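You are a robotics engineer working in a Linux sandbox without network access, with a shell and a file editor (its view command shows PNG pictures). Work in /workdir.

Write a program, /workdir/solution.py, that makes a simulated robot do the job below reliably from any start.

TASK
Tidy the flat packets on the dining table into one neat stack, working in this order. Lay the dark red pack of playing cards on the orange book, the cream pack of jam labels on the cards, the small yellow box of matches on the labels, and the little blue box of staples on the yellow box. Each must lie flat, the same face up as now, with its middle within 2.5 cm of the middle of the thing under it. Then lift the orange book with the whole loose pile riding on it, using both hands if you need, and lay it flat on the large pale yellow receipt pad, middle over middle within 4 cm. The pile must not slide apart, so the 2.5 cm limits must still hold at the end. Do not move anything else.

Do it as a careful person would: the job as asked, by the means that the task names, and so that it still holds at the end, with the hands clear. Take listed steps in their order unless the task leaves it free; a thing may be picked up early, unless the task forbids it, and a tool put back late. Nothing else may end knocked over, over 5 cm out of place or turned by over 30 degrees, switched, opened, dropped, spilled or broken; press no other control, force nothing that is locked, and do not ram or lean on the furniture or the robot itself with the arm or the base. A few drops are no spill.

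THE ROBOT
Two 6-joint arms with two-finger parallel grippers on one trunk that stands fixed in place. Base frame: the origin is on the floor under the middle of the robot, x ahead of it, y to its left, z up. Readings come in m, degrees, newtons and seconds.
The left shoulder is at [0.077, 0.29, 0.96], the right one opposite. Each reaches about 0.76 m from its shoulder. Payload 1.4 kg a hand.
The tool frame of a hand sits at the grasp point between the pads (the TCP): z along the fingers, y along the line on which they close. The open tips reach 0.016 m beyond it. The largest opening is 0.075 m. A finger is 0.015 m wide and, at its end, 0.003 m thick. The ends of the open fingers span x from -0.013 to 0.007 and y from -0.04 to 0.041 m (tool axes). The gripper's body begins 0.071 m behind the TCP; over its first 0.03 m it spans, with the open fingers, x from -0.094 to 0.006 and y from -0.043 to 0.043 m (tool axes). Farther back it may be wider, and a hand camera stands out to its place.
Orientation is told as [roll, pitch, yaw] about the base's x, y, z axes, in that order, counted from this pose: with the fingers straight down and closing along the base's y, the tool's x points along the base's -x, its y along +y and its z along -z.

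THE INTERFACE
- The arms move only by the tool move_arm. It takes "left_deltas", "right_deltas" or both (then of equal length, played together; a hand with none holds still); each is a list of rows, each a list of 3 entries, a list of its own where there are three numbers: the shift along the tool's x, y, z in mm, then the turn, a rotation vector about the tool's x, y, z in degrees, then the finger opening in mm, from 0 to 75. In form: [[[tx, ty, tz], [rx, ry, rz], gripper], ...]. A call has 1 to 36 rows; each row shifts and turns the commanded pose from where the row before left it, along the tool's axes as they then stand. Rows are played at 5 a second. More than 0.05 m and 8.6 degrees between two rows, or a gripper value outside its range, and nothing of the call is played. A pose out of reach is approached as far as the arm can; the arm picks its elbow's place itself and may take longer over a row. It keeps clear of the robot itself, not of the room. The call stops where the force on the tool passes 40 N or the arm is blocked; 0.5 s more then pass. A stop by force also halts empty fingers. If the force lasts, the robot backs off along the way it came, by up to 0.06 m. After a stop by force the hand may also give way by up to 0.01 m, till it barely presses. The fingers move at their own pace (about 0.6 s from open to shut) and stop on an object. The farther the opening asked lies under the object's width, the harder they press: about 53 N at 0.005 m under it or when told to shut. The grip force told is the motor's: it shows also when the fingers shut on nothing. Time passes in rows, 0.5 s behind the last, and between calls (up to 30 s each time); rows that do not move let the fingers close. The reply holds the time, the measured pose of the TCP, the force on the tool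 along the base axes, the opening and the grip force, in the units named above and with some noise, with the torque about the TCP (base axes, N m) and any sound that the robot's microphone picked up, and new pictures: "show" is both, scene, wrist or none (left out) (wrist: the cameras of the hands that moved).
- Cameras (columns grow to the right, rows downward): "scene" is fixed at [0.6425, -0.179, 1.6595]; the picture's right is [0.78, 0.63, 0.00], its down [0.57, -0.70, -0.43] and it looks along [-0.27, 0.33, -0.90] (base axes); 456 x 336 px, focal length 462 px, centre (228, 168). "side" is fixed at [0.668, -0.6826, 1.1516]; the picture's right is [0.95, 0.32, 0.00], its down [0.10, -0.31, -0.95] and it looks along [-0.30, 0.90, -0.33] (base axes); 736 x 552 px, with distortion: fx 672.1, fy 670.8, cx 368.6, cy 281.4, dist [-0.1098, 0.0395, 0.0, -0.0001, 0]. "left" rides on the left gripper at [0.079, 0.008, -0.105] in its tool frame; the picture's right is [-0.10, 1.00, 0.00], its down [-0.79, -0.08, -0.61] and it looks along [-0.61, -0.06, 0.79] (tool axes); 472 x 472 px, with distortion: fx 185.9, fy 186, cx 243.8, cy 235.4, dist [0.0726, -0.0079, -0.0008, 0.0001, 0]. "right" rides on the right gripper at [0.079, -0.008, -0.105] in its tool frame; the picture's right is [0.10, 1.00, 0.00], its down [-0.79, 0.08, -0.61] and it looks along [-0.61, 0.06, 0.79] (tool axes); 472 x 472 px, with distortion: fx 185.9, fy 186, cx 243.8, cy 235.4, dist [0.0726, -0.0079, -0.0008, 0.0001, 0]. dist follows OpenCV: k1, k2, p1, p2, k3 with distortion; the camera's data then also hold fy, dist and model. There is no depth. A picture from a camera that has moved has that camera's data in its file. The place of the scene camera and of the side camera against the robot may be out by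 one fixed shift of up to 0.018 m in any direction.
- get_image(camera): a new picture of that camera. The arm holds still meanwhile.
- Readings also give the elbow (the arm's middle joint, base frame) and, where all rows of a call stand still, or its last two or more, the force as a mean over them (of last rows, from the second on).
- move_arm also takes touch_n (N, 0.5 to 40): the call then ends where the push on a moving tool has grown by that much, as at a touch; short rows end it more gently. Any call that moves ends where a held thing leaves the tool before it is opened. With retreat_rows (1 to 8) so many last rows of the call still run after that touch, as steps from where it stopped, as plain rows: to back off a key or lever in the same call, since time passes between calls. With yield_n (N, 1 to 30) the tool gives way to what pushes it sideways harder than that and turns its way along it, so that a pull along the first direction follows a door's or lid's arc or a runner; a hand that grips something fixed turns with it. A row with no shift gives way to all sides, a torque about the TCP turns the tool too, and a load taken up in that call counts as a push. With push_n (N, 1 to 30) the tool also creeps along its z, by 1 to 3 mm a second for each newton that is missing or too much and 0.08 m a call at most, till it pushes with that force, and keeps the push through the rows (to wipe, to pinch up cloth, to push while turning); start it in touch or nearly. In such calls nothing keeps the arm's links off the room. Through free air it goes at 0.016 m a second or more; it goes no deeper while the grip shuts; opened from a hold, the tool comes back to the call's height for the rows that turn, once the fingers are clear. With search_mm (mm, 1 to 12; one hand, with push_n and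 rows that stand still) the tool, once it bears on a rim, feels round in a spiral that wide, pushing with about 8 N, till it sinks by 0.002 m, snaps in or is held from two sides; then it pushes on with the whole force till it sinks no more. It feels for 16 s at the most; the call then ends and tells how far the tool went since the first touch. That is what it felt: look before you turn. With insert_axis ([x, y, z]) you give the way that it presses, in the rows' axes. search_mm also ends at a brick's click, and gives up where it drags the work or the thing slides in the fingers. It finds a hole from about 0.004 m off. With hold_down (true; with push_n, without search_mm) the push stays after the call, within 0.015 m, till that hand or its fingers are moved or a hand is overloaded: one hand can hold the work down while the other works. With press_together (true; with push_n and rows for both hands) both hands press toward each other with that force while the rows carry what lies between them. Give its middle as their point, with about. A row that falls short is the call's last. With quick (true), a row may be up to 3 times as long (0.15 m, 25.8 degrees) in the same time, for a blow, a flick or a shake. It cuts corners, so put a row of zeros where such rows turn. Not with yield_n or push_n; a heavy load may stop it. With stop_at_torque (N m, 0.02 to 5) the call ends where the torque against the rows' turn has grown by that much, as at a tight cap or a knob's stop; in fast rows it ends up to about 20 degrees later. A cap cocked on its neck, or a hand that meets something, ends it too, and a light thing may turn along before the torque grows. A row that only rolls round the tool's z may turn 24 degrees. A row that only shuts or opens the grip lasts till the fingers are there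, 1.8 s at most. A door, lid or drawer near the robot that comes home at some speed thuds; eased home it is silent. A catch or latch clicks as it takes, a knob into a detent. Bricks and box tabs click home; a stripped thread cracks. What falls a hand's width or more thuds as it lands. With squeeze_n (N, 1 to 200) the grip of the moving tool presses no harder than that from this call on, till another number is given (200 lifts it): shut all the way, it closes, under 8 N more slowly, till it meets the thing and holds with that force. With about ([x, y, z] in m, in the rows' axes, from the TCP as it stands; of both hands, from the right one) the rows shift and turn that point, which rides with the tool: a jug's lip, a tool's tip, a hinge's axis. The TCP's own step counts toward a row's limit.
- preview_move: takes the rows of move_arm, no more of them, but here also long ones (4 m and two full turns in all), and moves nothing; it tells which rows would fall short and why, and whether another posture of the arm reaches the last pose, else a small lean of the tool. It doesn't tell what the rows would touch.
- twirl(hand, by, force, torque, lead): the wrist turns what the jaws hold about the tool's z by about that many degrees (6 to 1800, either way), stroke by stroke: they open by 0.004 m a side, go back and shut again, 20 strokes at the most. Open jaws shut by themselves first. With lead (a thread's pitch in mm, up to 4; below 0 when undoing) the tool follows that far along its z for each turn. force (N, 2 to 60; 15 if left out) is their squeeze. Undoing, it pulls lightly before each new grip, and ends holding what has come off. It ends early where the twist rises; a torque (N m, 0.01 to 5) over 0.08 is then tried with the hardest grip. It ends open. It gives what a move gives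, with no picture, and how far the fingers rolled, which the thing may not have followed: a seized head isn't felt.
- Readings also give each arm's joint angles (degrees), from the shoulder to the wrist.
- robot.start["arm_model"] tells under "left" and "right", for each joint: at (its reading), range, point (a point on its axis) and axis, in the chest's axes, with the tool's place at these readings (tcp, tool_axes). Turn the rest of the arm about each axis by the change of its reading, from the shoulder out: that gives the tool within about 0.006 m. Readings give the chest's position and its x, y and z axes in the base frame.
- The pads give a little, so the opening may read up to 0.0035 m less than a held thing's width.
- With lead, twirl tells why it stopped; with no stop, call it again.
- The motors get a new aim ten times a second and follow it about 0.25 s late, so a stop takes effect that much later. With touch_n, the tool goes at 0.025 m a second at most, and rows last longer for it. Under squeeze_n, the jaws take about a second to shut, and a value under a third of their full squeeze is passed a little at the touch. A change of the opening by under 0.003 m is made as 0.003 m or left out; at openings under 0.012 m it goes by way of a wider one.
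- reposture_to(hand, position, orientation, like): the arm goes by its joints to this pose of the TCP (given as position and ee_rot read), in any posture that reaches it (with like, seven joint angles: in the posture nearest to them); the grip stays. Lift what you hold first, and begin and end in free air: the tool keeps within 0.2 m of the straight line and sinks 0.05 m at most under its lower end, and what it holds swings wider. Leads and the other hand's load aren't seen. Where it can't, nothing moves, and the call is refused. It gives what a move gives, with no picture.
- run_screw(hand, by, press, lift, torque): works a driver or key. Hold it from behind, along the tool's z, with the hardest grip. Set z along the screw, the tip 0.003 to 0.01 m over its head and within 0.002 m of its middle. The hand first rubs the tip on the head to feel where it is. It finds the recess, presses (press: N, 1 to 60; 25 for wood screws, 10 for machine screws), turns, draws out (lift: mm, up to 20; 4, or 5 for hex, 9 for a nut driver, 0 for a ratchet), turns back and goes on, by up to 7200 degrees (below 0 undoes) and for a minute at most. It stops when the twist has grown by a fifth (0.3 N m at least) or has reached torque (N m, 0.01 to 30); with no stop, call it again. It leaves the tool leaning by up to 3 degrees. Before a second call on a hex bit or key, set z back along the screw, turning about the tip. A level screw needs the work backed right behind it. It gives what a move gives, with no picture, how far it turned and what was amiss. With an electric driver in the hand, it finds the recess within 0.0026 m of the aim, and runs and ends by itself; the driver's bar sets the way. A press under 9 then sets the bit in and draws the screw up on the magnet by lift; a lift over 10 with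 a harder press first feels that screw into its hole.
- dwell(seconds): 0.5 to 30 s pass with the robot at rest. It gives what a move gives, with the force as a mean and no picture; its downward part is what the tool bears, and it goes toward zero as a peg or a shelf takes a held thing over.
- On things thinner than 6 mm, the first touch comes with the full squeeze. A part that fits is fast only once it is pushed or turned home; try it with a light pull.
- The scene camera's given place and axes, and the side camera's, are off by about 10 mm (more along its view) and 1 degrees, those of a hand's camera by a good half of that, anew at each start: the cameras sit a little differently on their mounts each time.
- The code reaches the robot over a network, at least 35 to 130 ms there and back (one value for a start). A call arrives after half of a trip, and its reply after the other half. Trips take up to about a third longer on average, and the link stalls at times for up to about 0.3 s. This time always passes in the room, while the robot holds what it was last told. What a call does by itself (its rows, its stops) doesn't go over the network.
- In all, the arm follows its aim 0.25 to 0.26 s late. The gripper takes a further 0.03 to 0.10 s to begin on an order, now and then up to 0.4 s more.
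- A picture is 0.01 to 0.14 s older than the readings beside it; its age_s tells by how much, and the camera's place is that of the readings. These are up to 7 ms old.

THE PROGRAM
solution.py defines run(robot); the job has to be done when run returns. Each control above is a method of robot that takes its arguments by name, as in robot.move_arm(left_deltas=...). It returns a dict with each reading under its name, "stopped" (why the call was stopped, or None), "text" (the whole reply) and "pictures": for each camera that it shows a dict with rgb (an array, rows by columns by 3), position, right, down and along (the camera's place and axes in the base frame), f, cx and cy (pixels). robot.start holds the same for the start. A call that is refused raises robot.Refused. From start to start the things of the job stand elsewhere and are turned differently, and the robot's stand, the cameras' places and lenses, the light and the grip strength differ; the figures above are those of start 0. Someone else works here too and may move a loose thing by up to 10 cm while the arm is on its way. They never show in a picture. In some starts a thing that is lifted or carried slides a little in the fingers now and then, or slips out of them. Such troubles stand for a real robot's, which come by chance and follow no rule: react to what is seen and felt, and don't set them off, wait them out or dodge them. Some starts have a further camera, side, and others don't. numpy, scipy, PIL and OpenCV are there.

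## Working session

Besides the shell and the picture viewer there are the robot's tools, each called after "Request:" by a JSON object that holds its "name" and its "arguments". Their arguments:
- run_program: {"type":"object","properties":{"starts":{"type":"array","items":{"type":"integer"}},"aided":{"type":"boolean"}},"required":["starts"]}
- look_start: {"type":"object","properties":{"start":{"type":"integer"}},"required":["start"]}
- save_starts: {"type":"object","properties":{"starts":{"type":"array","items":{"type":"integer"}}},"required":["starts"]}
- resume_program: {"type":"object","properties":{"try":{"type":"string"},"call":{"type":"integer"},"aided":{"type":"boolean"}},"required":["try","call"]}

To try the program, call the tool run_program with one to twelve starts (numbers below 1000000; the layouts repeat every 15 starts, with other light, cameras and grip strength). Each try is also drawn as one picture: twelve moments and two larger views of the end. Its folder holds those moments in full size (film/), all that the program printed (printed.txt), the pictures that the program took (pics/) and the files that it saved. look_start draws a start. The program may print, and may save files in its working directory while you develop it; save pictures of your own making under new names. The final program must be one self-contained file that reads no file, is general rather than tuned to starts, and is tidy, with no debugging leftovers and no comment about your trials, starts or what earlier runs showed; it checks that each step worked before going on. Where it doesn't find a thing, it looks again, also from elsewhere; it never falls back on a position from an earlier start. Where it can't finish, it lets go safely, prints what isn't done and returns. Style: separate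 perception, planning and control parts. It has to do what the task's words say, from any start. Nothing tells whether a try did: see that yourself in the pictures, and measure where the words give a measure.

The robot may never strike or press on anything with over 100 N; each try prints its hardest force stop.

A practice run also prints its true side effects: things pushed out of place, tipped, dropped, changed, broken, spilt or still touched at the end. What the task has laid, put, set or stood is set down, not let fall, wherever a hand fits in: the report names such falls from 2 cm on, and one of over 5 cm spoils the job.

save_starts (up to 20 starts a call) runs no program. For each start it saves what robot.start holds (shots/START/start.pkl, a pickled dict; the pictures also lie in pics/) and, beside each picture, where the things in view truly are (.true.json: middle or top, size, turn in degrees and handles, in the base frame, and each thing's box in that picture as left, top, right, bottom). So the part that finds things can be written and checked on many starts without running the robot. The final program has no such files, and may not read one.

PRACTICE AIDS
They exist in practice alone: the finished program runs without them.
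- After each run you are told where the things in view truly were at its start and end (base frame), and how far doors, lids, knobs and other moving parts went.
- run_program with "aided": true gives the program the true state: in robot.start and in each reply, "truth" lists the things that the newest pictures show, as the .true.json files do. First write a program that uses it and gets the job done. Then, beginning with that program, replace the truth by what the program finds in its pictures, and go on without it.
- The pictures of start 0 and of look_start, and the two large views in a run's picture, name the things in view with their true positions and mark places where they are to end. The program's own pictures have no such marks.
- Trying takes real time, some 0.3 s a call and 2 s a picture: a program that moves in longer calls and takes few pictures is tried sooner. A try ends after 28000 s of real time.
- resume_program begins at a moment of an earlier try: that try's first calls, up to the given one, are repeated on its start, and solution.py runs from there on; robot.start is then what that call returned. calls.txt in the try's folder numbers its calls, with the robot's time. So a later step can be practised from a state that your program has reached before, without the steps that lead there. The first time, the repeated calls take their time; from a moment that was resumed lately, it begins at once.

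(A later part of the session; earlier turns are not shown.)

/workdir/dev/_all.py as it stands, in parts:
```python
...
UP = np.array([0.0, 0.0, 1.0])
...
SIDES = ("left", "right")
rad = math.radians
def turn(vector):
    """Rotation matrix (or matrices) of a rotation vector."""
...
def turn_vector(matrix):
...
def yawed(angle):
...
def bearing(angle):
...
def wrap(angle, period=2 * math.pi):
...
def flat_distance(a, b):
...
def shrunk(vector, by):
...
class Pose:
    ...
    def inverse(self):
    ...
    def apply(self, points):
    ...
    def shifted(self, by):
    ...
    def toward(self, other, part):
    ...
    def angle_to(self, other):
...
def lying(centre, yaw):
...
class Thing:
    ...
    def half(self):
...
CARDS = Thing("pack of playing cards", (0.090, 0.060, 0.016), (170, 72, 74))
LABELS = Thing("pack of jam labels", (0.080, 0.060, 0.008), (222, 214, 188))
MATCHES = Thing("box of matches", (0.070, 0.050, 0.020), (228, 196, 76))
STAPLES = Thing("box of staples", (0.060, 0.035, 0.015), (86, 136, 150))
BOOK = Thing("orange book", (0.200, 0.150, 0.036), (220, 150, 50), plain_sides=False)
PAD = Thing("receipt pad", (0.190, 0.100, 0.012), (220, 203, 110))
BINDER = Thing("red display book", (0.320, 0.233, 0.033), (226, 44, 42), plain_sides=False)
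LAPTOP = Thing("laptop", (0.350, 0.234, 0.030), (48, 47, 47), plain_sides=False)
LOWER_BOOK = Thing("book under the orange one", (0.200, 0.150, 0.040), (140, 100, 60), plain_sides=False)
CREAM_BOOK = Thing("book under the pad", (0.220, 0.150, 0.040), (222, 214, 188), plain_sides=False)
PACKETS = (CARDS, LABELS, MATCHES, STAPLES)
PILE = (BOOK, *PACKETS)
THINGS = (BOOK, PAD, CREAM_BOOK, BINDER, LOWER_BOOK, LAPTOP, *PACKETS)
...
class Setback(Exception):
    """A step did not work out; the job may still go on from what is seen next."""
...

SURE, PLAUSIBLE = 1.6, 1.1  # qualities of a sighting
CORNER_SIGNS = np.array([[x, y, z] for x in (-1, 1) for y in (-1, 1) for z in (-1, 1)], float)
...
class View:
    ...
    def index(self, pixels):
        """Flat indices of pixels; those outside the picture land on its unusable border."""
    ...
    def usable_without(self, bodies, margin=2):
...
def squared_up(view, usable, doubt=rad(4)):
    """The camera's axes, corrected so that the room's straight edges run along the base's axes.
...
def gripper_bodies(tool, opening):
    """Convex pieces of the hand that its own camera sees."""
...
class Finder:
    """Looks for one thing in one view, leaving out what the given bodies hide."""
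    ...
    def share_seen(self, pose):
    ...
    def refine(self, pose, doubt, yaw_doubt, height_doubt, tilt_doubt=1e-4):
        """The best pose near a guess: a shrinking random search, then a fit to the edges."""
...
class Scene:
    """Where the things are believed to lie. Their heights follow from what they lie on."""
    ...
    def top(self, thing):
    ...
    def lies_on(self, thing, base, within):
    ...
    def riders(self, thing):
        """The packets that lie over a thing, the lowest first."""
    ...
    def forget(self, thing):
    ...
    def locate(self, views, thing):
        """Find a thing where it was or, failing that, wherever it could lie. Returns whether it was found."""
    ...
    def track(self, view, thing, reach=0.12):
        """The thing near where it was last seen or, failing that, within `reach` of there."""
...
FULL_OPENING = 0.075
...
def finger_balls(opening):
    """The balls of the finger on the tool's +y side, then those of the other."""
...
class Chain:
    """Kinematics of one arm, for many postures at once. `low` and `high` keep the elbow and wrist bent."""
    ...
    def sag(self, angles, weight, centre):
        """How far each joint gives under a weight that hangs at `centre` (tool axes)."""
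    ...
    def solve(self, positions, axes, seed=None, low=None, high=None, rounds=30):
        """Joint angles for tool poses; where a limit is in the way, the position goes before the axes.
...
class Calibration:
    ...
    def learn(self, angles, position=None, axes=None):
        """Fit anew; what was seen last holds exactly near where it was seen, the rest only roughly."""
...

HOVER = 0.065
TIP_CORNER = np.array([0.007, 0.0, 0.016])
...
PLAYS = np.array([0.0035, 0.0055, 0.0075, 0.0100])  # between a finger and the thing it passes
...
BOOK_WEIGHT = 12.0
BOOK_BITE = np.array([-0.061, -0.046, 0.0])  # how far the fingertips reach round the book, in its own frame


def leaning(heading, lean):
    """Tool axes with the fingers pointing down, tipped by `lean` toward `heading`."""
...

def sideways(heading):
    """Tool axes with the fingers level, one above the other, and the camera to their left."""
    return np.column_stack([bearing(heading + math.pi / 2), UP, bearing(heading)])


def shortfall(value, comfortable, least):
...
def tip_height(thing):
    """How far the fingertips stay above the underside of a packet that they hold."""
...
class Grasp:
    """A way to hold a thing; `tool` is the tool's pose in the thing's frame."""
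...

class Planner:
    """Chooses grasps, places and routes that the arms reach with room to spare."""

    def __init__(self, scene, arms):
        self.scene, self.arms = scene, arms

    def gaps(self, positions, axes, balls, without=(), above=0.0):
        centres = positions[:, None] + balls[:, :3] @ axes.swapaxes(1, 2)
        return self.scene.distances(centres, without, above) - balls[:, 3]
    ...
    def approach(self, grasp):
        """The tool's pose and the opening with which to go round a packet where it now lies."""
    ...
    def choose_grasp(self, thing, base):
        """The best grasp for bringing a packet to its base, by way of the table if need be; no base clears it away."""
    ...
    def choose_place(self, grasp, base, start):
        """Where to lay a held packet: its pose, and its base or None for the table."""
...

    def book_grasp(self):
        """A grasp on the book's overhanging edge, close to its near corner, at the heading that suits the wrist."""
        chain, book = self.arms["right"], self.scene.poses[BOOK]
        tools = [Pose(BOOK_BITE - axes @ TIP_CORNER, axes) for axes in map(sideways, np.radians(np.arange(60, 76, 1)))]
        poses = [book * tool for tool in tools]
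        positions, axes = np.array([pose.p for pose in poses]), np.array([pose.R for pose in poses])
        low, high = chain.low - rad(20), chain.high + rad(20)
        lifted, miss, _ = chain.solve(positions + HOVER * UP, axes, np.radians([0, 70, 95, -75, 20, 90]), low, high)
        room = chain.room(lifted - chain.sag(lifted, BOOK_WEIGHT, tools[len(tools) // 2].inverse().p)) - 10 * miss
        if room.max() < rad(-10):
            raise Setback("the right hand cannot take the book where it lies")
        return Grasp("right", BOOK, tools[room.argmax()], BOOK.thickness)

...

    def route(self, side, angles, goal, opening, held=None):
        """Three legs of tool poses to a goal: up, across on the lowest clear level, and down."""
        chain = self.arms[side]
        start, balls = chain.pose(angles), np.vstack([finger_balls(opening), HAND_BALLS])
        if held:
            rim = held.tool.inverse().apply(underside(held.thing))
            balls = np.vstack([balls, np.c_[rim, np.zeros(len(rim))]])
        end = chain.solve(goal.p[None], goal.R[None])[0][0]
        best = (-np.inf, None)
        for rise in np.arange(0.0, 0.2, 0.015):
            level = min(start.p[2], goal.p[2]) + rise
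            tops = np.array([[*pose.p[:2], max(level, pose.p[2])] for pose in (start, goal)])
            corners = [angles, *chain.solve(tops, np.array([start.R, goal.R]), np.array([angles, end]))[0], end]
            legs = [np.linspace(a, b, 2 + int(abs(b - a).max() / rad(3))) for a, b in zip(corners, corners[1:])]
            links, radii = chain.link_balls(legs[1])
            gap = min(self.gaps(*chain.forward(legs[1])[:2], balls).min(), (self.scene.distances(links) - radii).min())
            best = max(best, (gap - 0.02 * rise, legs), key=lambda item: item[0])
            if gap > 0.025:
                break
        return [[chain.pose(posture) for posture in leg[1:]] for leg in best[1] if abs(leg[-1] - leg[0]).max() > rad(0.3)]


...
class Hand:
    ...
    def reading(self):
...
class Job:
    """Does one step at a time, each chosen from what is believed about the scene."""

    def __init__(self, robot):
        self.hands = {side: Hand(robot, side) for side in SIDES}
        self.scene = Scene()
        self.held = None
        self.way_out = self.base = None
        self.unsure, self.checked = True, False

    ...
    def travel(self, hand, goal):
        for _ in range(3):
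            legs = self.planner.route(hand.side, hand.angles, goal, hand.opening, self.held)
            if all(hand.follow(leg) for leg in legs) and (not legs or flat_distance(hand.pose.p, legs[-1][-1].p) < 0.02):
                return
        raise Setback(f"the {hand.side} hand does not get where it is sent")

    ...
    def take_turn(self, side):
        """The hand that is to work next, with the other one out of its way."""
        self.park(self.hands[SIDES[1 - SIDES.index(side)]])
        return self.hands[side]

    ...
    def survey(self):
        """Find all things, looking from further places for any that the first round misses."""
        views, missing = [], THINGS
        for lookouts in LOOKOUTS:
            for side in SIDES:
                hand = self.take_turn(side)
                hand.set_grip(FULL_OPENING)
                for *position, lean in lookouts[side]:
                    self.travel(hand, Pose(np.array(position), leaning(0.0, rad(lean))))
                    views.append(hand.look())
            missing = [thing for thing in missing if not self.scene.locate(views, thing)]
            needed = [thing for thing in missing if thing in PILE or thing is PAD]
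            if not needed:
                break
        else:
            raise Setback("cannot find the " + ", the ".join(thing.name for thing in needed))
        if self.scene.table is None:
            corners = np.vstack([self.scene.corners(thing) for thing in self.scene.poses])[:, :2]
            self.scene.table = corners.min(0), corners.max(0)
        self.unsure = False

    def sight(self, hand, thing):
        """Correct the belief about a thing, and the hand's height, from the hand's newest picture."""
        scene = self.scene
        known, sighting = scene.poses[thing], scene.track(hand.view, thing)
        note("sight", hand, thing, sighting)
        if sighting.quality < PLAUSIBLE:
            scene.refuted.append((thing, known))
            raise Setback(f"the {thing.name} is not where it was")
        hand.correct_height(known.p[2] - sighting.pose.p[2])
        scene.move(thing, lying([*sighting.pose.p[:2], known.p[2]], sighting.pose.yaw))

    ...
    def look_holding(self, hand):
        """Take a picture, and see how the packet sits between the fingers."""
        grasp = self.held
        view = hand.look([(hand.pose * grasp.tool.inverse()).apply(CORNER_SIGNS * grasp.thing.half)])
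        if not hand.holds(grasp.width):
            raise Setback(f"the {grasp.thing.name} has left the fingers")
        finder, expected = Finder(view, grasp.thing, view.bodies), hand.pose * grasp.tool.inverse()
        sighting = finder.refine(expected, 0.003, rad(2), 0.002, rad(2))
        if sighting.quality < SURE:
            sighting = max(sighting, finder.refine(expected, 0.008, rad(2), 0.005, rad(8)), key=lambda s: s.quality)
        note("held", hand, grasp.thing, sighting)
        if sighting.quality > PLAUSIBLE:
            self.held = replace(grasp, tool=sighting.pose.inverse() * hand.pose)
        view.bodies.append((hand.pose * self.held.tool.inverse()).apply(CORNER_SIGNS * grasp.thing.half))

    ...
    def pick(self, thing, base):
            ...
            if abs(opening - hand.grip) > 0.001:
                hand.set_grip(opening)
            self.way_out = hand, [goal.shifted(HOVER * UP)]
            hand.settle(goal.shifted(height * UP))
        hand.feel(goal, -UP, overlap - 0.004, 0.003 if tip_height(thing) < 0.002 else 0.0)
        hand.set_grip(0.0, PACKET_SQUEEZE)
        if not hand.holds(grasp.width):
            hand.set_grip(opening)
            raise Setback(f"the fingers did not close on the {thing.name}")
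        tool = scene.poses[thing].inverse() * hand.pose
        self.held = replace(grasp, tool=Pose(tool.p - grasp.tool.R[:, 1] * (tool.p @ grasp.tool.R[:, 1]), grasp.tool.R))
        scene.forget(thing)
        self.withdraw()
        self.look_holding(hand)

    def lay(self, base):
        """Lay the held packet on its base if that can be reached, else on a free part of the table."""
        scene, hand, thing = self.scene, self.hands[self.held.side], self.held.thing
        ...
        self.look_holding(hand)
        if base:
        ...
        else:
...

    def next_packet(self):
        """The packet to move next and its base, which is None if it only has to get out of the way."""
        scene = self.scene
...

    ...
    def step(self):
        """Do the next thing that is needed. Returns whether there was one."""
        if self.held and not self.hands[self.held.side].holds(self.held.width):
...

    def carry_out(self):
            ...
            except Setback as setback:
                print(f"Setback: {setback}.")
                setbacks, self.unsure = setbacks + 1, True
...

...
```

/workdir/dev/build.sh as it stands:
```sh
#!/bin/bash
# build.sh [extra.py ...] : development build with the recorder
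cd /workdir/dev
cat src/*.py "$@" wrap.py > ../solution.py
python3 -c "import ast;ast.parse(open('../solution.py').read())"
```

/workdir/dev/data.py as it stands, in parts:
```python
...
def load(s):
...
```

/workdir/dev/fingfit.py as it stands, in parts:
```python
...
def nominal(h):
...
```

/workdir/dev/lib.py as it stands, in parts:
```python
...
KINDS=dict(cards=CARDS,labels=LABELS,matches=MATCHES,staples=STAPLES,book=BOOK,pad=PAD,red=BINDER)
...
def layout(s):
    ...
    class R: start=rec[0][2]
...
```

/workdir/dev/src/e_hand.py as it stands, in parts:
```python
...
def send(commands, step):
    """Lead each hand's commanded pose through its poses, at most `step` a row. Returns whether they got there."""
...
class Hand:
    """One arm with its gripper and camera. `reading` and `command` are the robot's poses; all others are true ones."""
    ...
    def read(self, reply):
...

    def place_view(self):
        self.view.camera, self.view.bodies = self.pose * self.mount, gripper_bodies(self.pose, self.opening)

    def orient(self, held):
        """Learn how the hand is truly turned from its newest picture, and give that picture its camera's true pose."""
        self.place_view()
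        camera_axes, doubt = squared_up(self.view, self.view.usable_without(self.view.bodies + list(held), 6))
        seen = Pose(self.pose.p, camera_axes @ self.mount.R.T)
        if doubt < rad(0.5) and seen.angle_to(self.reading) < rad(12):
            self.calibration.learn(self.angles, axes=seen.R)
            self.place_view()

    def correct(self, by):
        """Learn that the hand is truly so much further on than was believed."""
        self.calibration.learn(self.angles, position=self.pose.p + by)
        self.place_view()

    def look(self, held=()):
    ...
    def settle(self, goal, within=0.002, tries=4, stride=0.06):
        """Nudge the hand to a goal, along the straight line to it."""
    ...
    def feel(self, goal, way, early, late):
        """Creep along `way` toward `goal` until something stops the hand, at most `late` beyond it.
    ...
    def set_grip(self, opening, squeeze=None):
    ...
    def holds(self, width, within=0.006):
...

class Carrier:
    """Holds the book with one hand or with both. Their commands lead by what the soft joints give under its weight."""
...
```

```bash
cd /workdir/dev; python3 - <<'E'
p='src/e_hand.py'; s=open(p).read()
s=s[:s.index("class Carrier:")]+'''class Hold:
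    """One hand's hold on the book. `tool` is its pose on the book, `handle` its pose on the carrier's aim."""

    def __init__(self, hand, tool, aim):
        self.hand, self.chain, self.lead = hand, hand.chain, hand.lead
        self.tool, self.handle = tool, aim.inverse() * hand.pose
        self.load = (0.0, np.zeros(3))

    def commands(self, aims, load):
        """Commands that bring the book to the aims while the hand's load changes evenly to the given one."""
        chain, angles, commands = self.chain, self.hand.angles[None], []
        for k, aim in enumerate(aims):
            goal, part = aim * self.handle, (k + 1) / len(aims)
            for _ in range(2):
                lead = self.lead - (1 - part) * chain.sag(angles, *self.load) - part * chain.sag(angles, *load)
                angles = chain.solve(goal.p[None], goal.R[None], angles, chain.low - lead, chain.high - lead)[0]
            commands.append(self.hand.nominal.pose((angles + lead)[0]))
        self.load = load
        return commands


class Carrier:
    """Carries the book with one hand or both; their commands lead by what the soft joints give under its weight."""

    def __init__(self, pose):
        self.aim, self.holds = pose, []

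    @property
    def pose(self):
        """The book's pose as the hands' readings tell it."""
        poses = [hold.hand.pose * hold.tool.inverse() for hold in self.holds]
        return poses[0].toward(poses[-1], 0.5)

    def join(self, hand, tool):
        """Let a hand that has closed on the book take up its share of the weight."""
        self.holds.append(Hold(hand, tool, self.aim))
        self.lead_to(self.aim, 10)

    def saw(self, pose):
        for hold in self.holds:
            hold.tool = pose.inverse() * hold.hand.pose

    def lead_to(self, aim, rows=1):
        count = math.ceil(max(np.linalg.norm(aim.p - self.aim.p) / 0.006, aim.angle_to(self.aim) / rad(1), rows))
        aims = [self.aim.toward(aim, (k + 1) / count) for k in range(count)]
        self.aim, commands = aim, {}
        for hold in self.holds:
            centre = hold.tool.inverse().apply([0.0, hold.tool.p[1] if len(self.holds) > 1 else 0.0, 0.0])
            commands[hold.hand] = hold.commands(aims, (BOOK_WEIGHT / len(self.holds), centre))
        if not send(commands, 0.012):
            raise Setback("the arms fall short with the book")
        if not any(hold.hand.holds(BOOK.thickness, 0.0025) for hold in self.holds):
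            raise Setback("the book has slipped in the fingers")

    def bring(self, goal, within=0.005, tries=1, stride=0.04):
        """Carry the book to a goal; after each stride the aim makes up for what the book lacks."""
        start = self.pose
        count = math.ceil(np.linalg.norm(goal.p - start.p) / stride)
        for target in [start.toward(goal, k / count) for k in range(1, count)] + [goal] * tries:
            pose = self.pose
            if np.linalg.norm(goal.p - pose.p) < within and goal.angle_to(pose) < rad(2):
                break
            swing = shrunk(turn_vector(target.R @ pose.R.T), rad(0.3))
            self.lead_to(Pose(self.aim.p + target.p - pose.p, turn(0.7 * swing) @ self.aim.R))
            say("   carry", self.pose.p, np.degrees(turn_vector(self.pose.R)), "aim", self.aim.p, np.degrees(turn_vector(self.aim.R)), [(h.hand.opening, np.degrees(h.hand.angles).round().tolist()) for h in self.holds])

    def put_down(self):
        """Slacken the commands until the hands no longer sink: then the book rests on what is under it."""
        for _ in range(6):
            before = {hold.hand: hold.hand.reading for hold in self.holds}
            send({hand: [reading] for hand, reading in before.items()}, 0.003)
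            if all(np.linalg.norm(hand.reading.p - reading.p) < 0.0015 for hand, reading in before.items()):
                break
'''
open(p,'w').write(s)

p='src/d_plan.py'; s=open(p).read()
s=s.replace("HOVER = 0.065","HOVER = 0.085")
s=s.replace('''BOOK_BITE = np.array([-0.061, -0.046, 0.0])  # how far the fingertips reach round the book, in its own frame
''','''CARRY_CLEARANCE = 0.040  # between the book and the pad, which the left hand has to pass over
BOOK_BITES = {"left": (-0.056, 0.046, 0.0), "right": (-0.061, -0.046, 0.0)}  # the fingertips in the book's frame
BOOK_HEADINGS = {"left": np.radians(np.arange(-74, -49, 3)), "right": np.radians(np.arange(60, 76, 1.5))}
''')
s=s.replace('''def sideways(heading):
    """Tool axes with the fingers level, one above the other, and the camera to their left."""
    return np.column_stack([bearing(heading + math.pi / 2), UP, bearing(heading)])
''','''def sideways(heading):
    """Tool axes with the fingers level, one above the other, and the camera on the robot's side of them."""
    sign = math.copysign(1, heading)
    return np.column_stack([sign * bearing(heading + math.pi / 2), sign * UP, bearing(heading)])
''')
s=s.replace('''class Planner:''','''def book_grasps(side):
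    for axes in map(sideways, BOOK_HEADINGS[side]):
        yield Grasp(side, BOOK, Pose(BOOK_BITES[side] - axes @ TIP_CORNER, axes), BOOK.thickness)


@dataclass
class BookPlan:
    """The right hand lifts the book by its overhang, the left one joins in, and both carry it to its place."""
    right: Grasp
    left: Grasp
    lifted: Pose
    above: Pose
    place: Pose


class Planner:''')
a=s.index("    def book_grasp(self)"); b=s.index("    def route(self")
s=s[:a]+'''    def book_room(self, grasp, poses, weight):
        """The least distance of the commanded joints from their limits while a hand holds the book at the poses."""
        chain, tools = self.arms[grasp.side], [pose * grasp.tool for pose in poses]
        angles, miss, _ = chain.solve(np.array([tool.p for tool in tools]), np.array([tool.R for tool in tools]),
                                      np.radians([0, 65, 95, -75, 30, 90]), chain.low - rad(20), chain.high + rad(20))
        return float((chain.room(angles - chain.sag(angles, weight, grasp.tool.inverse().p)) - 10 * miss).min())

    def book_place(self, grasps, yaw):
        """The book's pose on the pad, as near its middle as leaves the lower fingers free to draw out."""
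        offsets = np.stack(np.meshgrid(np.arange(-0.024, 0.001, 0.002), np.arange(-0.012, 0.013, 0.002), [0.0]), -1)
        offsets, level = offsets.reshape(-1, 3), yawed(yaw)
        centres = np.array([*self.scene.poses[PAD].p[:2], self.scene.top(PAD) + BOOK.half[2]]) + offsets
        costs = np.linalg.norm(offsets, axis=1)
        for grasp in grasps:
            tools = centres + level @ grasp.tool.p, np.tile(level @ grasp.tool.R, (len(centres), 1, 1))
            for wanted, without in ((0.009, [t for t in THINGS if t is not PAD]), (0.003, PILE)):
                costs += 3 * np.maximum(wanted - self.gaps(*tools, finger_balls(grasp.width), without).min(1), 0)
        return Pose(centres[costs.argmin()], level), float(costs.min())

    def book_plan(self):
        start, height = self.scene.poses[BOOK], self.scene.top(PAD) + CARRY_CLEARANCE + BOOK.half[2]
        lifted = Pose(np.array([*start.p[:2], height]), start.R)
        room, right = max(((self.book_room(grasp, [start, lifted], BOOK_WEIGHT), grasp) for grasp in book_grasps("right")),
                          key=lambda item: item[0])
        options = []
        for left, yaw in itertools.product(book_grasps("left"), np.radians([0, 4, 8, 12])):
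            place, cost = self.book_place([right, left], yaw)
            above = place.shifted(CARRY_CLEARANCE * UP)
            path = [lifted.toward(above, part) for part in np.linspace(0, 1, 5)] + [place]
            least = min(self.book_room(grasp, path, BOOK_WEIGHT / 2) for grasp in (left, right))
            options.append((min(least, rad(8)) - 3 * cost, least, BookPlan(right, left, lifted, above, place)))
        _, least, plan = max(options, key=lambda item: item[0])
        say("book plan", "rooms", math.degrees(room), math.degrees(least), "headings", [math.degrees(math.atan2(g.tool.R[1, 2], g.tool.R[0, 2])) for g in (plan.right, plan.left)], "yaw", math.degrees(plan.place.yaw), "offset", plan.place.p - self.scene.poses[PAD].p)
        if min(room, least) < rad(-12):
            raise Setback("the hands cannot carry the book from where it lies")
        return plan

'''+s[b:]
s=s.replace('''"""Three legs of tool poses to a goal''','''"""Three legs of postures to a goal''')
s=s.replace("return [[chain.pose(posture) for posture in leg[1:]] for leg in best[1] if abs(leg[-1] - leg[0]).max() > rad(0.3)]","return [leg[1:] for leg in best[1] if abs(leg[-1] - leg[0]).max() > rad(0.3)]")
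open(p,'w').write(s)
E
cat > src/f_job.py <<'E'


PACKET_SQUEEZE, FULL_SQUEEZE = 15.0, 200.0
WELL_PLACED, STILL_PLACED, ON_THE_PAD = 0.012, 0.022, 0.037
MOST_SETBACKS, MOST_STEPS = 6, 50

# Where the hands look from, as (x, y, z, lean in degrees): a first round, and another for what that one missed.
LOOKOUTS = ({"left": [(0.38, 0.30, 0.97, 5), (0.38, 0.10, 0.97, 5), (0.42, 0.12, 1.02, 35)],
             "right": [(0.38, -0.02, 0.97, 5), (0.40, -0.22, 0.97, 5), (0.40, -0.15, 1.02, 35)]},
            {"left": [(0.46, 0.38, 0.99, 15), (0.48, 0.20, 1.00, 15), (0.46, 0.04, 1.00, 20)],
             "right": [(0.48, -0.10, 1.00, 15), (0.46, -0.34, 0.99, 15), (0.34, -0.12, 0.97, 20)]})


def parking(side):
    sign = 1 if side == "left" else -1
    return Pose(np.array([0.27, sign * 0.47, 0.98]), leaning(sign * rad(20), rad(10)))


class Job:
    """Does one step at a time, each chosen from what is believed about the scene."""

    def __init__(self, robot):
        self.hands = {side: Hand(robot, side) for side in SIDES}
        self.scene = Scene()
        self.held = self.base = None
        self.ways_out = {}
        self.unsure = True

    @property
    def planner(self):
        return Planner(self.scene, {side: hand.chain for side, hand in self.hands.items()})

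    # ---- moving about ----

    def travel(self, hand, goal):
        for _ in range(3):
            legs = self.planner.route(hand.side, hand.angles, goal, hand.opening, self.held)
            if not legs or all(map(hand.follow, legs)) and flat_distance(hand.pose.p, hand.chain.pose(legs[-1][-1]).p) < 0.02:
                return
        raise Setback(f"the {hand.side} hand does not get where it is sent")

    def park(self, hand):
        if flat_distance(hand.pose.p, parking(hand.side).p) > 0.03:
            self.travel(hand, parking(hand.side))

    def take_turn(self, side):
        """The hand that is to work next, with the other one out of its way."""
        self.park(self.hands[SIDES[1 - SIDES.index(side)]])
        return self.hands[side]

    def withdraw(self):
        """Bring hands that are among the things back into free air."""
        while self.ways_out:
            hand, goals = self.ways_out.popitem()
            for goal in goals:
                hand.settle(goal, 0.006, 2)

    # ---- looking ----

    def survey(self):
        """Find all things, looking from further places for any that the first round misses."""
        views, missing = [], THINGS
        for lookouts in LOOKOUTS:
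            for side in SIDES:
                hand = self.take_turn(side)
                hand.set_grip(FULL_OPENING)
                for *position, lean in lookouts[side]:
                    self.travel(hand, Pose(np.array(position), leaning(0.0, rad(lean))))
                    views.append(hand.look())
            missing = [thing for thing in missing if not self.scene.locate(views, thing)]
            needed = [thing for thing in missing if thing in PILE or thing is PAD]
            if not needed:
                break
        else:
            raise Setback("cannot find the " + ", the ".join(thing.name for thing in needed))
        if self.scene.table is None:
            corners = np.vstack([self.scene.corners(thing) for thing in self.scene.poses])[:, :2]
            self.scene.table = corners.min(0), corners.max(0)
        self.unsure = False
        believe(self.scene)

    def sight(self, hand, thing, reach=0.022):
        """A thing in the hand's newest picture, near where it is believed to be."""
        known, sighting = self.scene.poses[thing], self.scene.track(hand.view, thing, reach)
        note("sight", hand, thing, sighting)
        if sighting.quality < RECOGNISED or abs(wrap(sighting.pose.yaw - known.yaw)) > rad(8):
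            self.scene.refuted.append((thing, known))
            raise Setback(f"the {thing.name} is not where it was")
        return sighting.pose

    def gauge(self, hand, thing):
        """Learn where the hand truly is from where its camera sees a thing."""
        known, seen = self.scene.poses[thing], self.sight(hand, thing)
        say("  gauge", 1000 * (known.p - seen.p))
        hand.correct(known.p - seen.p)
        self.scene.poses[thing] = lying(known.p, seen.yaw)

    def measure(self, hand, thing):
        """Learn where a thing lies from where the hand's camera sees it."""
        seen = self.sight(hand, thing)
        self.scene.poses[thing] = lying([*seen.p[:2], self.scene.poses[thing].p[2]], seen.yaw)

    def glance(self, hand, things):
        """Measure those of the things that the hand's newest picture shows clearly."""
        scene = self.scene
        for thing in things:
            known = scene.poses.get(thing)
            if known and scene.finder(hand.view, thing, known.p[2]).share_seen(known) > 0.6:
                sighting = scene.track(hand.view, thing, 0.015)
                note("glance", hand, thing, sighting)
                if sighting.quality > SURE:
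                    scene.poses[thing] = lying([*sighting.pose.p[:2], known.p[2]], sighting.pose.yaw)

    def look_holding(self, hand):
        """Take a picture, and see how the packet sits between the fingers."""
        grasp = self.held
        view = hand.look([(hand.pose * grasp.tool.inverse()).apply(CORNER_SIGNS * grasp.thing.half)])
        if not hand.holds(grasp.width):
            raise Setback(f"the {grasp.thing.name} has left the fingers")
        finder, expected = Finder(view, grasp.thing, view.bodies), hand.pose * grasp.tool.inverse()
        sighting = finder.refine(expected, 0.003, rad(2), 0.002, rad(2))
        if sighting.quality < SURE:
            sighting = max(sighting, finder.refine(expected, 0.008, rad(2), 0.005, rad(8)), key=lambda s: s.quality)
        note("held", hand, grasp.thing, sighting)
        say("  in hand", 1000 * (sighting.pose.p - expected.p), math.degrees(sighting.pose.angle_to(expected)), hand.opening)
        if sighting.quality > PLAUSIBLE:
            self.held = replace(grasp, tool=sighting.pose.inverse() * hand.pose)
        hand.place_view([(hand.pose * self.held.tool.inverse()).apply(CORNER_SIGNS * grasp.thing.half)])

    # ---- the packets ----

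    def pick(self, thing, base):
        scene, grasp = self.scene, self.planner.choose_grasp(thing, base)
        hand = self.take_turn(grasp.side)
        say("pick", thing.name, grasp.side, "lean", np.degrees(np.arccos(-grasp.tool.R[2, 2])).round(), "width", grasp.width)
        goal, opening = self.planner.approach(grasp)
        hand.set_grip(opening)
        self.travel(hand, goal.shifted(HOVER * UP))
        overlap = thing.thickness - tip_height(thing)
        for height in (overlap + 0.014, overlap + 0.008):
            hand.look()
            self.gauge(hand, thing)
            self.glance(hand, [t for t in PACKETS if t is not thing and t not in scene.riders(BOOK)])
            goal, opening = self.planner.approach(grasp)
            if abs(opening - hand.grip) > 0.001:
                hand.set_grip(opening)
            if flat_distance(hand.pose.p, goal.p) > 0.008:
                hand.settle(Pose(np.array([*goal.p[:2], hand.pose.p[2]]), goal.R), 0.005, 1)
            self.ways_out[hand] = [goal.shifted(HOVER * UP)]
            hand.settle(goal.shifted(height * UP))
        hand.feel(goal, -UP, overlap - 0.004, 0.003 if tip_height(thing) < 0.002 else 0.0)
        hand.set_grip(0.0, PACKET_SQUEEZE)
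        if not hand.holds(grasp.width):
            hand.set_grip(opening)
            scene.refuted.append((thing, scene.poses[thing]))
            raise Setback(f"the fingers did not close on the {thing.name}")
        tool = scene.poses[thing].inverse() * hand.pose
        self.held = replace(grasp, tool=Pose(tool.p - grasp.tool.R[:, 1] * (tool.p @ grasp.tool.R[:, 1]), grasp.tool.R))
        scene.forget(thing)
        self.withdraw()
        self.look_holding(hand)

    def lay(self, base):
        """Lay the held packet on its base if that can be reached, else on a free part of the table."""
        scene, hand, thing = self.scene, self.hands[self.held.side], self.held.thing
        place, base = self.planner.choose_place(self.held, base, hand.pose.p)
        say("lay", thing.name, "on", base and base.name, place.p, math.degrees(place.yaw))
        hover = 0.055 if base else HOVER
        self.travel(hand, (place * self.held.tool).shifted(hover * UP))
        self.look_holding(hand)
        if base:
            self.gauge(hand, base)
        self.ways_out[hand] = [(place * self.held.tool).shifted(max(hover, 0.065) * UP)]
        hand.settle((place * self.held.tool).shifted(0.015 * UP))
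        self.look_holding(hand)
        tips = self.held.tool.apply(TIP_CORNER)[2] + thing.half[2]
        hand.feel(place * self.held.tool, -UP, 0.008, min(0.003, tips - 0.001))
        grasp, self.held = self.held, None
        scene.poses[thing] = lying([*(hand.pose * grasp.tool.inverse()).p[:2], place.p[2]], place.yaw)
        hand.set_grip(grasp.width + 2 * PLAYS[1])
        self.withdraw()
        hand.look()
        self.measure(hand, thing)

    def next_packet(self):
        """The packet to move next and its base, which is None if it only has to get out of the way."""
        scene = self.scene
        for base, thing in zip(PILE, PACKETS):
            if not scene.lies_on(thing, base, STILL_PLACED if scene.riders(thing) else WELL_PLACED):
                place = scene.poses[base]
                in_the_way = scene.riders(thing) + [t for t in scene.riders(base) if t is not thing
                                                    and flat_distance(scene.poses[t].p, place.p) < 0.11]
                return (max(in_the_way, key=scene.top), None) if in_the_way else (thing, base)
        return None

    # ---- the book ----

    def overlook(self):
        """Look down on the book and the pad together."""
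        hand = self.take_turn("left")
        hand.set_grip(FULL_OPENING)
        self.travel(hand, Pose(np.array([0.45, self.scene.poses[PAD].p[1] - 0.09, 1.03]), leaning(0.0, rad(35))))
        hand.look()
        return hand

    def watch_book(self, carrier, hand):
        """See from a hand's camera how the lifted book lies."""
        scene = self.scene
        scene.move(BOOK, carrier.pose)
        view = hand.look([scene.corners(thing) for thing in PILE])
        others = [body for other in self.hands.values() if other is not hand for body in gripper_bodies(other.pose, other.opening)]
        scene.move(BOOK, carrier.pose)
        finder = Finder(view, BOOK, view.bodies)
        sighting = max((finder.refine(carrier.pose, doubt, 5 * doubt, doubt, 6 * doubt) for doubt in (0.003, 0.008)),
                       key=lambda s: s.quality)
        note("watch", hand, BOOK, sighting)
        say("  watch", 1000 * (sighting.pose.p - carrier.pose.p), np.degrees(turn_vector(sighting.pose.R)), "believed", np.degrees(turn_vector(carrier.pose.R)))
        if sighting.quality > PLAUSIBLE:
            carrier.saw(sighting.pose)

    def close_on_book(self, hand):
        hand.set_grip(0.0, FULL_SQUEEZE)
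        if not hand.holds(BOOK.thickness, 0.003):
            hand.set_grip(BOOK.thickness + 0.016)
            raise Setback(f"the {hand.side} hand did not close on the book")

    def take_book(self, grasp):
        """Put the right hand's fingers round the overhang until the lower one meets the book underneath, and close."""
        scene, hand = self.scene, self.hands["right"]
        hand.set_grip(BOOK.thickness + 0.016)
        for height, move in ((0.05, self.travel), (0.002, Hand.settle)):
            goal = (scene.poses[BOOK] * grasp.tool).shifted(0.001 * UP)
            way = goal.R[:, 2]
            goal = Pose(goal.p, turn(rad(2) * goal.R[:, 0]) @ goal.R)
            move(hand, goal.shifted(height * UP - 0.045 * way))
            self.ways_out[hand] = [goal.shifted(0.002 * UP - 0.045 * way), goal.shifted(0.07 * UP - 0.045 * way)]
            hand.look()
            self.gauge(hand, BOOK)
        hand.settle(goal.shifted(-0.036 * way))
        hand.feel(goal, way, 0.010, 0.003)
        self.close_on_book(hand)
        return hand, Pose(scene.poses[BOOK].inverse().apply(hand.pose.p) * [1, 1, 0], grasp.tool.R)

    def join_in(self, carrier, grasp):
        """Close the left hand on the lifted book's other edge."""
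        hand = self.hands["left"]
        for away in (0.040, 0.0):
            self.watch_book(carrier, hand)
            hand.settle(carrier.pose * grasp.tool.shifted([0.0, away, 0.0]), 0.003, 3, 0.025)
        self.close_on_book(hand)
        carrier.join(hand, carrier.pose.inverse() * hand.pose)

    def let_go_of_book(self, carrier):
        carrier.put_down()
        self.scene.move(BOOK, carrier.pose)
        for hold in reversed(carrier.holds):
            hand = hold.hand
            hand.set_grip(max(hand.opening, BOOK.thickness) + 0.007)
            way = hand.pose.R[:, 2] * [1, 1, 0]
            hand.settle(hand.pose.shifted(-0.05 * way), 0.006, 1, 0.01)
            self.ways_out[hand] = [hand.pose.shifted(0.06 * UP - 0.01 * way)]

    def move_book(self):
        scene, left = self.scene, self.overlook()
        self.gauge(left, BOOK)
        self.measure(left, PAD)
        self.glance(left, [CREAM_BOOK, *PACKETS])
        believe(scene)
        if self.next_packet():
            return
        plan, calibrations = self.planner.book_plan(), {hand: copy.deepcopy(hand.calibration) for hand in self.hands.values()}
        waiting = plan.lifted * plan.left.tool.shifted([0.0, 0.055, 0.0])
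        left.set_grip(BOOK.thickness + 0.022)
        self.travel(left, waiting)
        left.look()
        self.gauge(left, BOOK)
        self.ways_out[left] = [waiting, waiting.shifted(0.03 * UP)]
        carrier, first_hold = Carrier(scene.poses[BOOK]), self.take_book(plan.right)
        try:
            carrier.join(*first_hold)
            carrier.bring(scene.poses[BOOK].shifted(0.015 * UP), tries=2)
            for goal in (carrier.pose.toward(plan.lifted, 0.5), plan.lifted):
                self.watch_book(carrier, left)
                carrier.bring(Pose(goal.p, plan.lifted.R), tries=3)
            self.join_in(carrier, plan.left)
            for goal, tries in ((plan.lifted.toward(plan.above, 0.5), 1), (plan.above, 2), (plan.place.shifted(0.012 * UP), 3)):
                for hand in self.hands.values():
                    self.watch_book(carrier, hand)
                carrier.bring(goal, 0.003, tries)
            for hand in self.hands.values():
                self.watch_book(carrier, hand)
            carrier.lead_to(carrier.aim.shifted(plan.place.p - carrier.pose.p), 5)
        finally:
            self.let_go_of_book(carrier)
        self.withdraw()
        for hand, calibration in calibrations.items():
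            hand.calibration = calibration
        scene.move(BOOK, lying([*scene.poses[BOOK].p[:2], plan.place.p[2]], scene.poses[BOOK].yaw))
        self.overlook()
        self.measure(left, BOOK)
        self.glance(left, PACKETS)
        believe(scene)

    # ---- the order of work ----

    def step(self):
        """Do the next thing that is needed. Returns whether there was one."""
        if self.held and not self.hands[self.held.side].holds(self.held.width):
            self.scene.last_seen[self.held.thing] = self.hands[self.held.side].pose.p
            self.held, self.unsure = None, True
        self.withdraw()
        if self.held:
            self.lay(None if self.unsure else self.base)
        elif self.unsure:
            self.survey()
        elif move := self.next_packet():
            self.base = move[1]
            self.pick(*move)
        elif not self.scene.lies_on(BOOK, PAD, ON_THE_PAD):
            self.move_book()
        else:
            return False
        return True

    def carry_out(self):
        setbacks = 0
        for _ in range(MOST_STEPS):
            try:
                if not self.step():
                    break
            except Setback as setback:
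                print(f"Setback: {setback}.")
                say(f"Setback: {setback}.")
                setbacks, self.unsure = setbacks + 1, True
                if setbacks > MOST_SETBACKS:
                    break
        self.withdraw()
        for hand in self.hands.values():
            self.park(hand)


def run(robot):
    Job(robot).carry_out()
E
python3 - <<'E'
p='/workdir/dev/src/e_hand.py'; s=open(p).read()
s=s.replace('''    def place_view(self):
        self.view.camera, self.view.bodies = self.pose * self.mount, gripper_bodies(self.pose, self.opening)
''','''    def place_view(self, held=()):
        self.view.camera = self.pose * self.mount
        self.view.bodies = gripper_bodies(self.pose, self.opening) + list(held)
''').replace('''        self.place_view()
        camera_axes, doubt = squared_up(self.view, self.view.usable_without(self.view.bodies + list(held), 6))
''','''        self.place_view(held)
        camera_axes, doubt = squared_up(self.view, self.view.usable_without(self.view.bodies, 6))
''').replace('''axes=seen.R)
            self.place_view()''','''axes=seen.R)
        self.place_view()''').replace('''        self.calibration.learn(self.angles, position=self.pose.p + by)
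        self.place_view()''','''        self.calibration.learn(self.angles, position=self.pose.p + by)
        self.view.camera, self.view.bodies = self.view.camera.shifted(by), [body + by for body in self.view.bodies]''')
open(p,'w').write(s)
p='/workdir/dev/src/b_perception.py'; s=open(p).read()
s=s.replace("SURE, PLAUSIBLE = 1.6, 1.1","SURE, RECOGNISED, PLAUSIBLE = 1.6, 1.25, 1.1")
open(p,'w').write(s)
E
cat > wrap.py <<'E'


# ---- development recorder ----
import pickle as _pickle
import traceback as _traceback

_TRUE = {CARDS: "pack of playing cards", LABELS: "pack of jam labels", MATCHES: "box of matches", STAPLES: "box of staples",
         BOOK: "confitures cookery book", PAD: "pad of rent receipts", LOWER_BOOK: "pains cookery book", CREAM_BOOK: "conserves cookery book"}
_SHORT = {CARDS: "cards", LABELS: "labels", MATCHES: "matches", STAPLES: "staples", BOOK: "book", PAD: "pad", LOWER_BOOK: "lower", CREAM_BOOK: "cream", BINDER: "binder", LAPTOP: "laptop"}


def say(*a):
    print(f"[{len(REC.log) - 1}]", *[round(float(x), 4) if isinstance(x, float) else x for x in a], file=_LOG, flush=True)


def believe(scene):
    def err(t, p):
        c = _LAST.get(_TRUE.get(t))
        return "" if c is None else str((1000 * (p.p - c["centre"])).round()[:2].astype(int))
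    say("scene", *[f"{_SHORT[t]} {p.p.round(3)} {math.degrees(p.yaw):.0f} {err(t, p)};" for t, p in scene.poses.items()])


def note(tag, hand, thing, s):
    t = {x["name"]: x for x in hand.reply.get("truth") or []}.get(_TRUE.get(thing))
    err = "" if t is None else f" err {(1000 * (s.pose.p - t['centre'])).round(1)} truetilt {t.get('tilt')}"
    _NOTES.append((tag, len(REC.log) - 1, hand.side, thing.name, s.pose.p, s.pose.R, hand.view.camera.p, hand.view.camera.R, s.quality))
    say(" ", tag, hand.side[0], _SHORT[thing], f"q {s.quality:.2f} seen {s.seen:.2f}", s.pose.p.round(3), f"yaw {math.degrees(s.pose.yaw):.0f} tilt {math.degrees(s.pose.tilt):.1f}" + err)


class _Rec:
    def __init__(self, robot):
        self._r, self.start, self.Refused = robot, robot.start, robot.Refused
        self.log = [("start", {}, robot.start)]

    def __getattr__(self, name):
        def call(**k):
            if len(self.log) > _MOST_CALLS:
                raise RuntimeError("too many calls")
            out = getattr(self._r, name)(**k)
            if out.get("pictures"):
                _LAST.update({x["name"]: x for x in out.get("truth") or []})
            self.log.append((name, dict(k, notes=_NOTES[:]), out))
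            _NOTES.clear()
            return out
        return call


_NOTES, _LAST, _MOST_CALLS = [], {}, 650
_run = run


def run(robot):
    global REC, _LOG
    np.set_printoptions(precision=3, suppress=True, linewidth=200)
    REC, _LOG = _Rec(robot), open("log.txt", "w")
    try:
        _run(REC)
    except Exception:
        say(_traceback.format_exc())
        print("crashed")
    finally:
        REC.log.append(("end", dict(notes=_NOTES[:]), {}))
        _pickle.dump(REC.log, open("rec.pkl", "wb"))
E
cat >> lib.py <<'E'
import _all as _A
_A.say=lambda *a: print(*[round(float(x),3) if isinstance(x,float) else x for x in a])
_A.note=lambda *a: None
_A.believe=lambda *a: None
E
cat > k3.py <<'E'
from lib import *
rec=pickle.load(open('../runs/008_start0/rec.pkl','rb')); st=rec[0][2]
C={s:Chain(st,s) for s in SIDES}
seen=set()
for L in range(15):
    P=layout(L); by=P['book'].p[1]
    if round(by,2) in seen: continue
    seen.add(round(by,2))
    sc=Scene(); sc.poses={KINDS[k]:p for k,p in P.items()}
    t=time.time(); Planner(sc,C).book_plan(); print(time.time()-t)
E
OMP_NUM_THREADS=1 python3 k3.py; ./build.sh
```

```text
book plan rooms -1.158 4.513 headings [75.0, -62.0] yaw 0.0 offset [-0.024 -0.006  0.024]
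0.43310046195983887
book plan rooms 0.477 3.805 headings [75.0, -65.0] yaw 0.0 offset [-0.024 -0.006  0.024]
0.3996312618255615
book plan rooms 0.351 0.352 headings [72.0, -65.0] yaw 0.0 offset [-0.024 -0.006  0.024]
0.35224318504333496
```

```bash
cd /workdir/dev; python3 - <<'E'
p='src/d_plan.py'; s=open(p).read()
s=s.replace("lifted = Pose(np.array([*start.p[:2], height]), start.R)","lifted = Pose(np.array([start.p[0] + 0.02, start.p[1], height]), start.R)")
open(p,'w').write(s)
p='src/f_job.py'; s=open(p).read()
s=s.replace("MOST_SETBACKS, MOST_STEPS = 6, 50","MOST_SETBACKS, MOST_STEPS = 2, 50")
open(p,'w').write(s)
E
OMP_NUM_THREADS=1 python3 k3.py; ./build.sh; python3 -m pyflakes ../solution.py 2>/dev/null
```

```text
book plan rooms -1.158 7.105 headings [75.0, -62.0] yaw 0.0 offset [-0.024 -0.006  0.024]
0.3588857650756836
book plan rooms 0.477 3.94 headings [75.0, -65.0] yaw 0.0 offset [-0.024 -0.006  0.024]
0.389538049697876
book plan rooms 0.351 0.762 headings [72.0, -65.0] yaw 0.0 offset [-0.024 -0.006  0.024]
0.3780550956726074
```

Request:
{"name": "run_program", "arguments": {"starts": [0], "aided": true}}

```text
start 0: the program ran to its end; ended at 476 s after 325 calls; force stops 0; side effects: none; picture: runs/010_start0/film.png
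truly, at the start (base frame, m): pack of playing cards middle [0.426, 0.174, 0.758], turned 180.0 degrees; confitures cookery book middle [0.57, -0.04, 0.808], turned 90.0 degrees; pack of jam labels middle [0.386, -0.152, 0.754], turned -128.0 degrees; box of matches middle [0.387, 0.074, 0.76], turned -95.0 degrees; box of staples middle [0.406, -0.01, 0.757], turned -61.0 degrees; pad of rent receipts middle [0.64, 0.18, 0.829], turned 180.0 degrees; pains cookery book middle [0.57, -0.01, 0.77], turned 90.0 degrees; conserves cookery book middle [0.64, 0.18, 0.803], turned 92.0 degrees; red display book cover middle [0.63, 0.206, 0.782], turned to -0.0 degrees (shut 0.0, open 170.0); red display book middle [0.63, 0.198, 0.765], turned -90.0 degrees; black lead middle [0.578, -0.328, 0.752]
truly, at the end (base frame, m): pack of playing cards middle [0.605, 0.18, 0.879], turned 88.0 degrees; confitures cookery book middle [0.608, 0.184, 0.853], turned 0.0 degrees; pack of jam labels middle [0.604, 0.179, 0.891], turned 179.0 degrees; box of matches middle [0.605, 0.174, 0.905], turned 178.0 degrees; box of staples middle [0.61, 0.172, 0.923], turned -3.0 degrees; pad of rent receipts middle [0.639, 0.18, 0.829], turned -180.0 degrees; laptop lid middle [0.618, -0.449, 0.776], turned to -0.0 degrees (shut 0.0, open 130.0); black lead middle [0.578, -0.328, 0.752]; black laptop middle [0.618, -0.455, 0.76], turned -3.0 degrees; torch button middle [0.649, 0.41, 0.77], slid to -0.0 (shut 0.0, open 0.002)
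truly, parts that move: red display book cover turns from 0 (shut) to 170 (open) degrees: -0 at the start, -0 to -0 on the way, -0 at the end; laptop lid turns from 0 (shut) to 130 (open) degrees: -0 at the start, -0 to -0 on the way, -0 at the end; torch button slides from 0 (shut) to 2 (open) mm: -0 at the start, -0 to -0 on the way, -0 at the end; torch crank turns from 0 (shut) to 360 (open) degrees: 0 at the start, 0 to 0 on the way, 0 at the end
```

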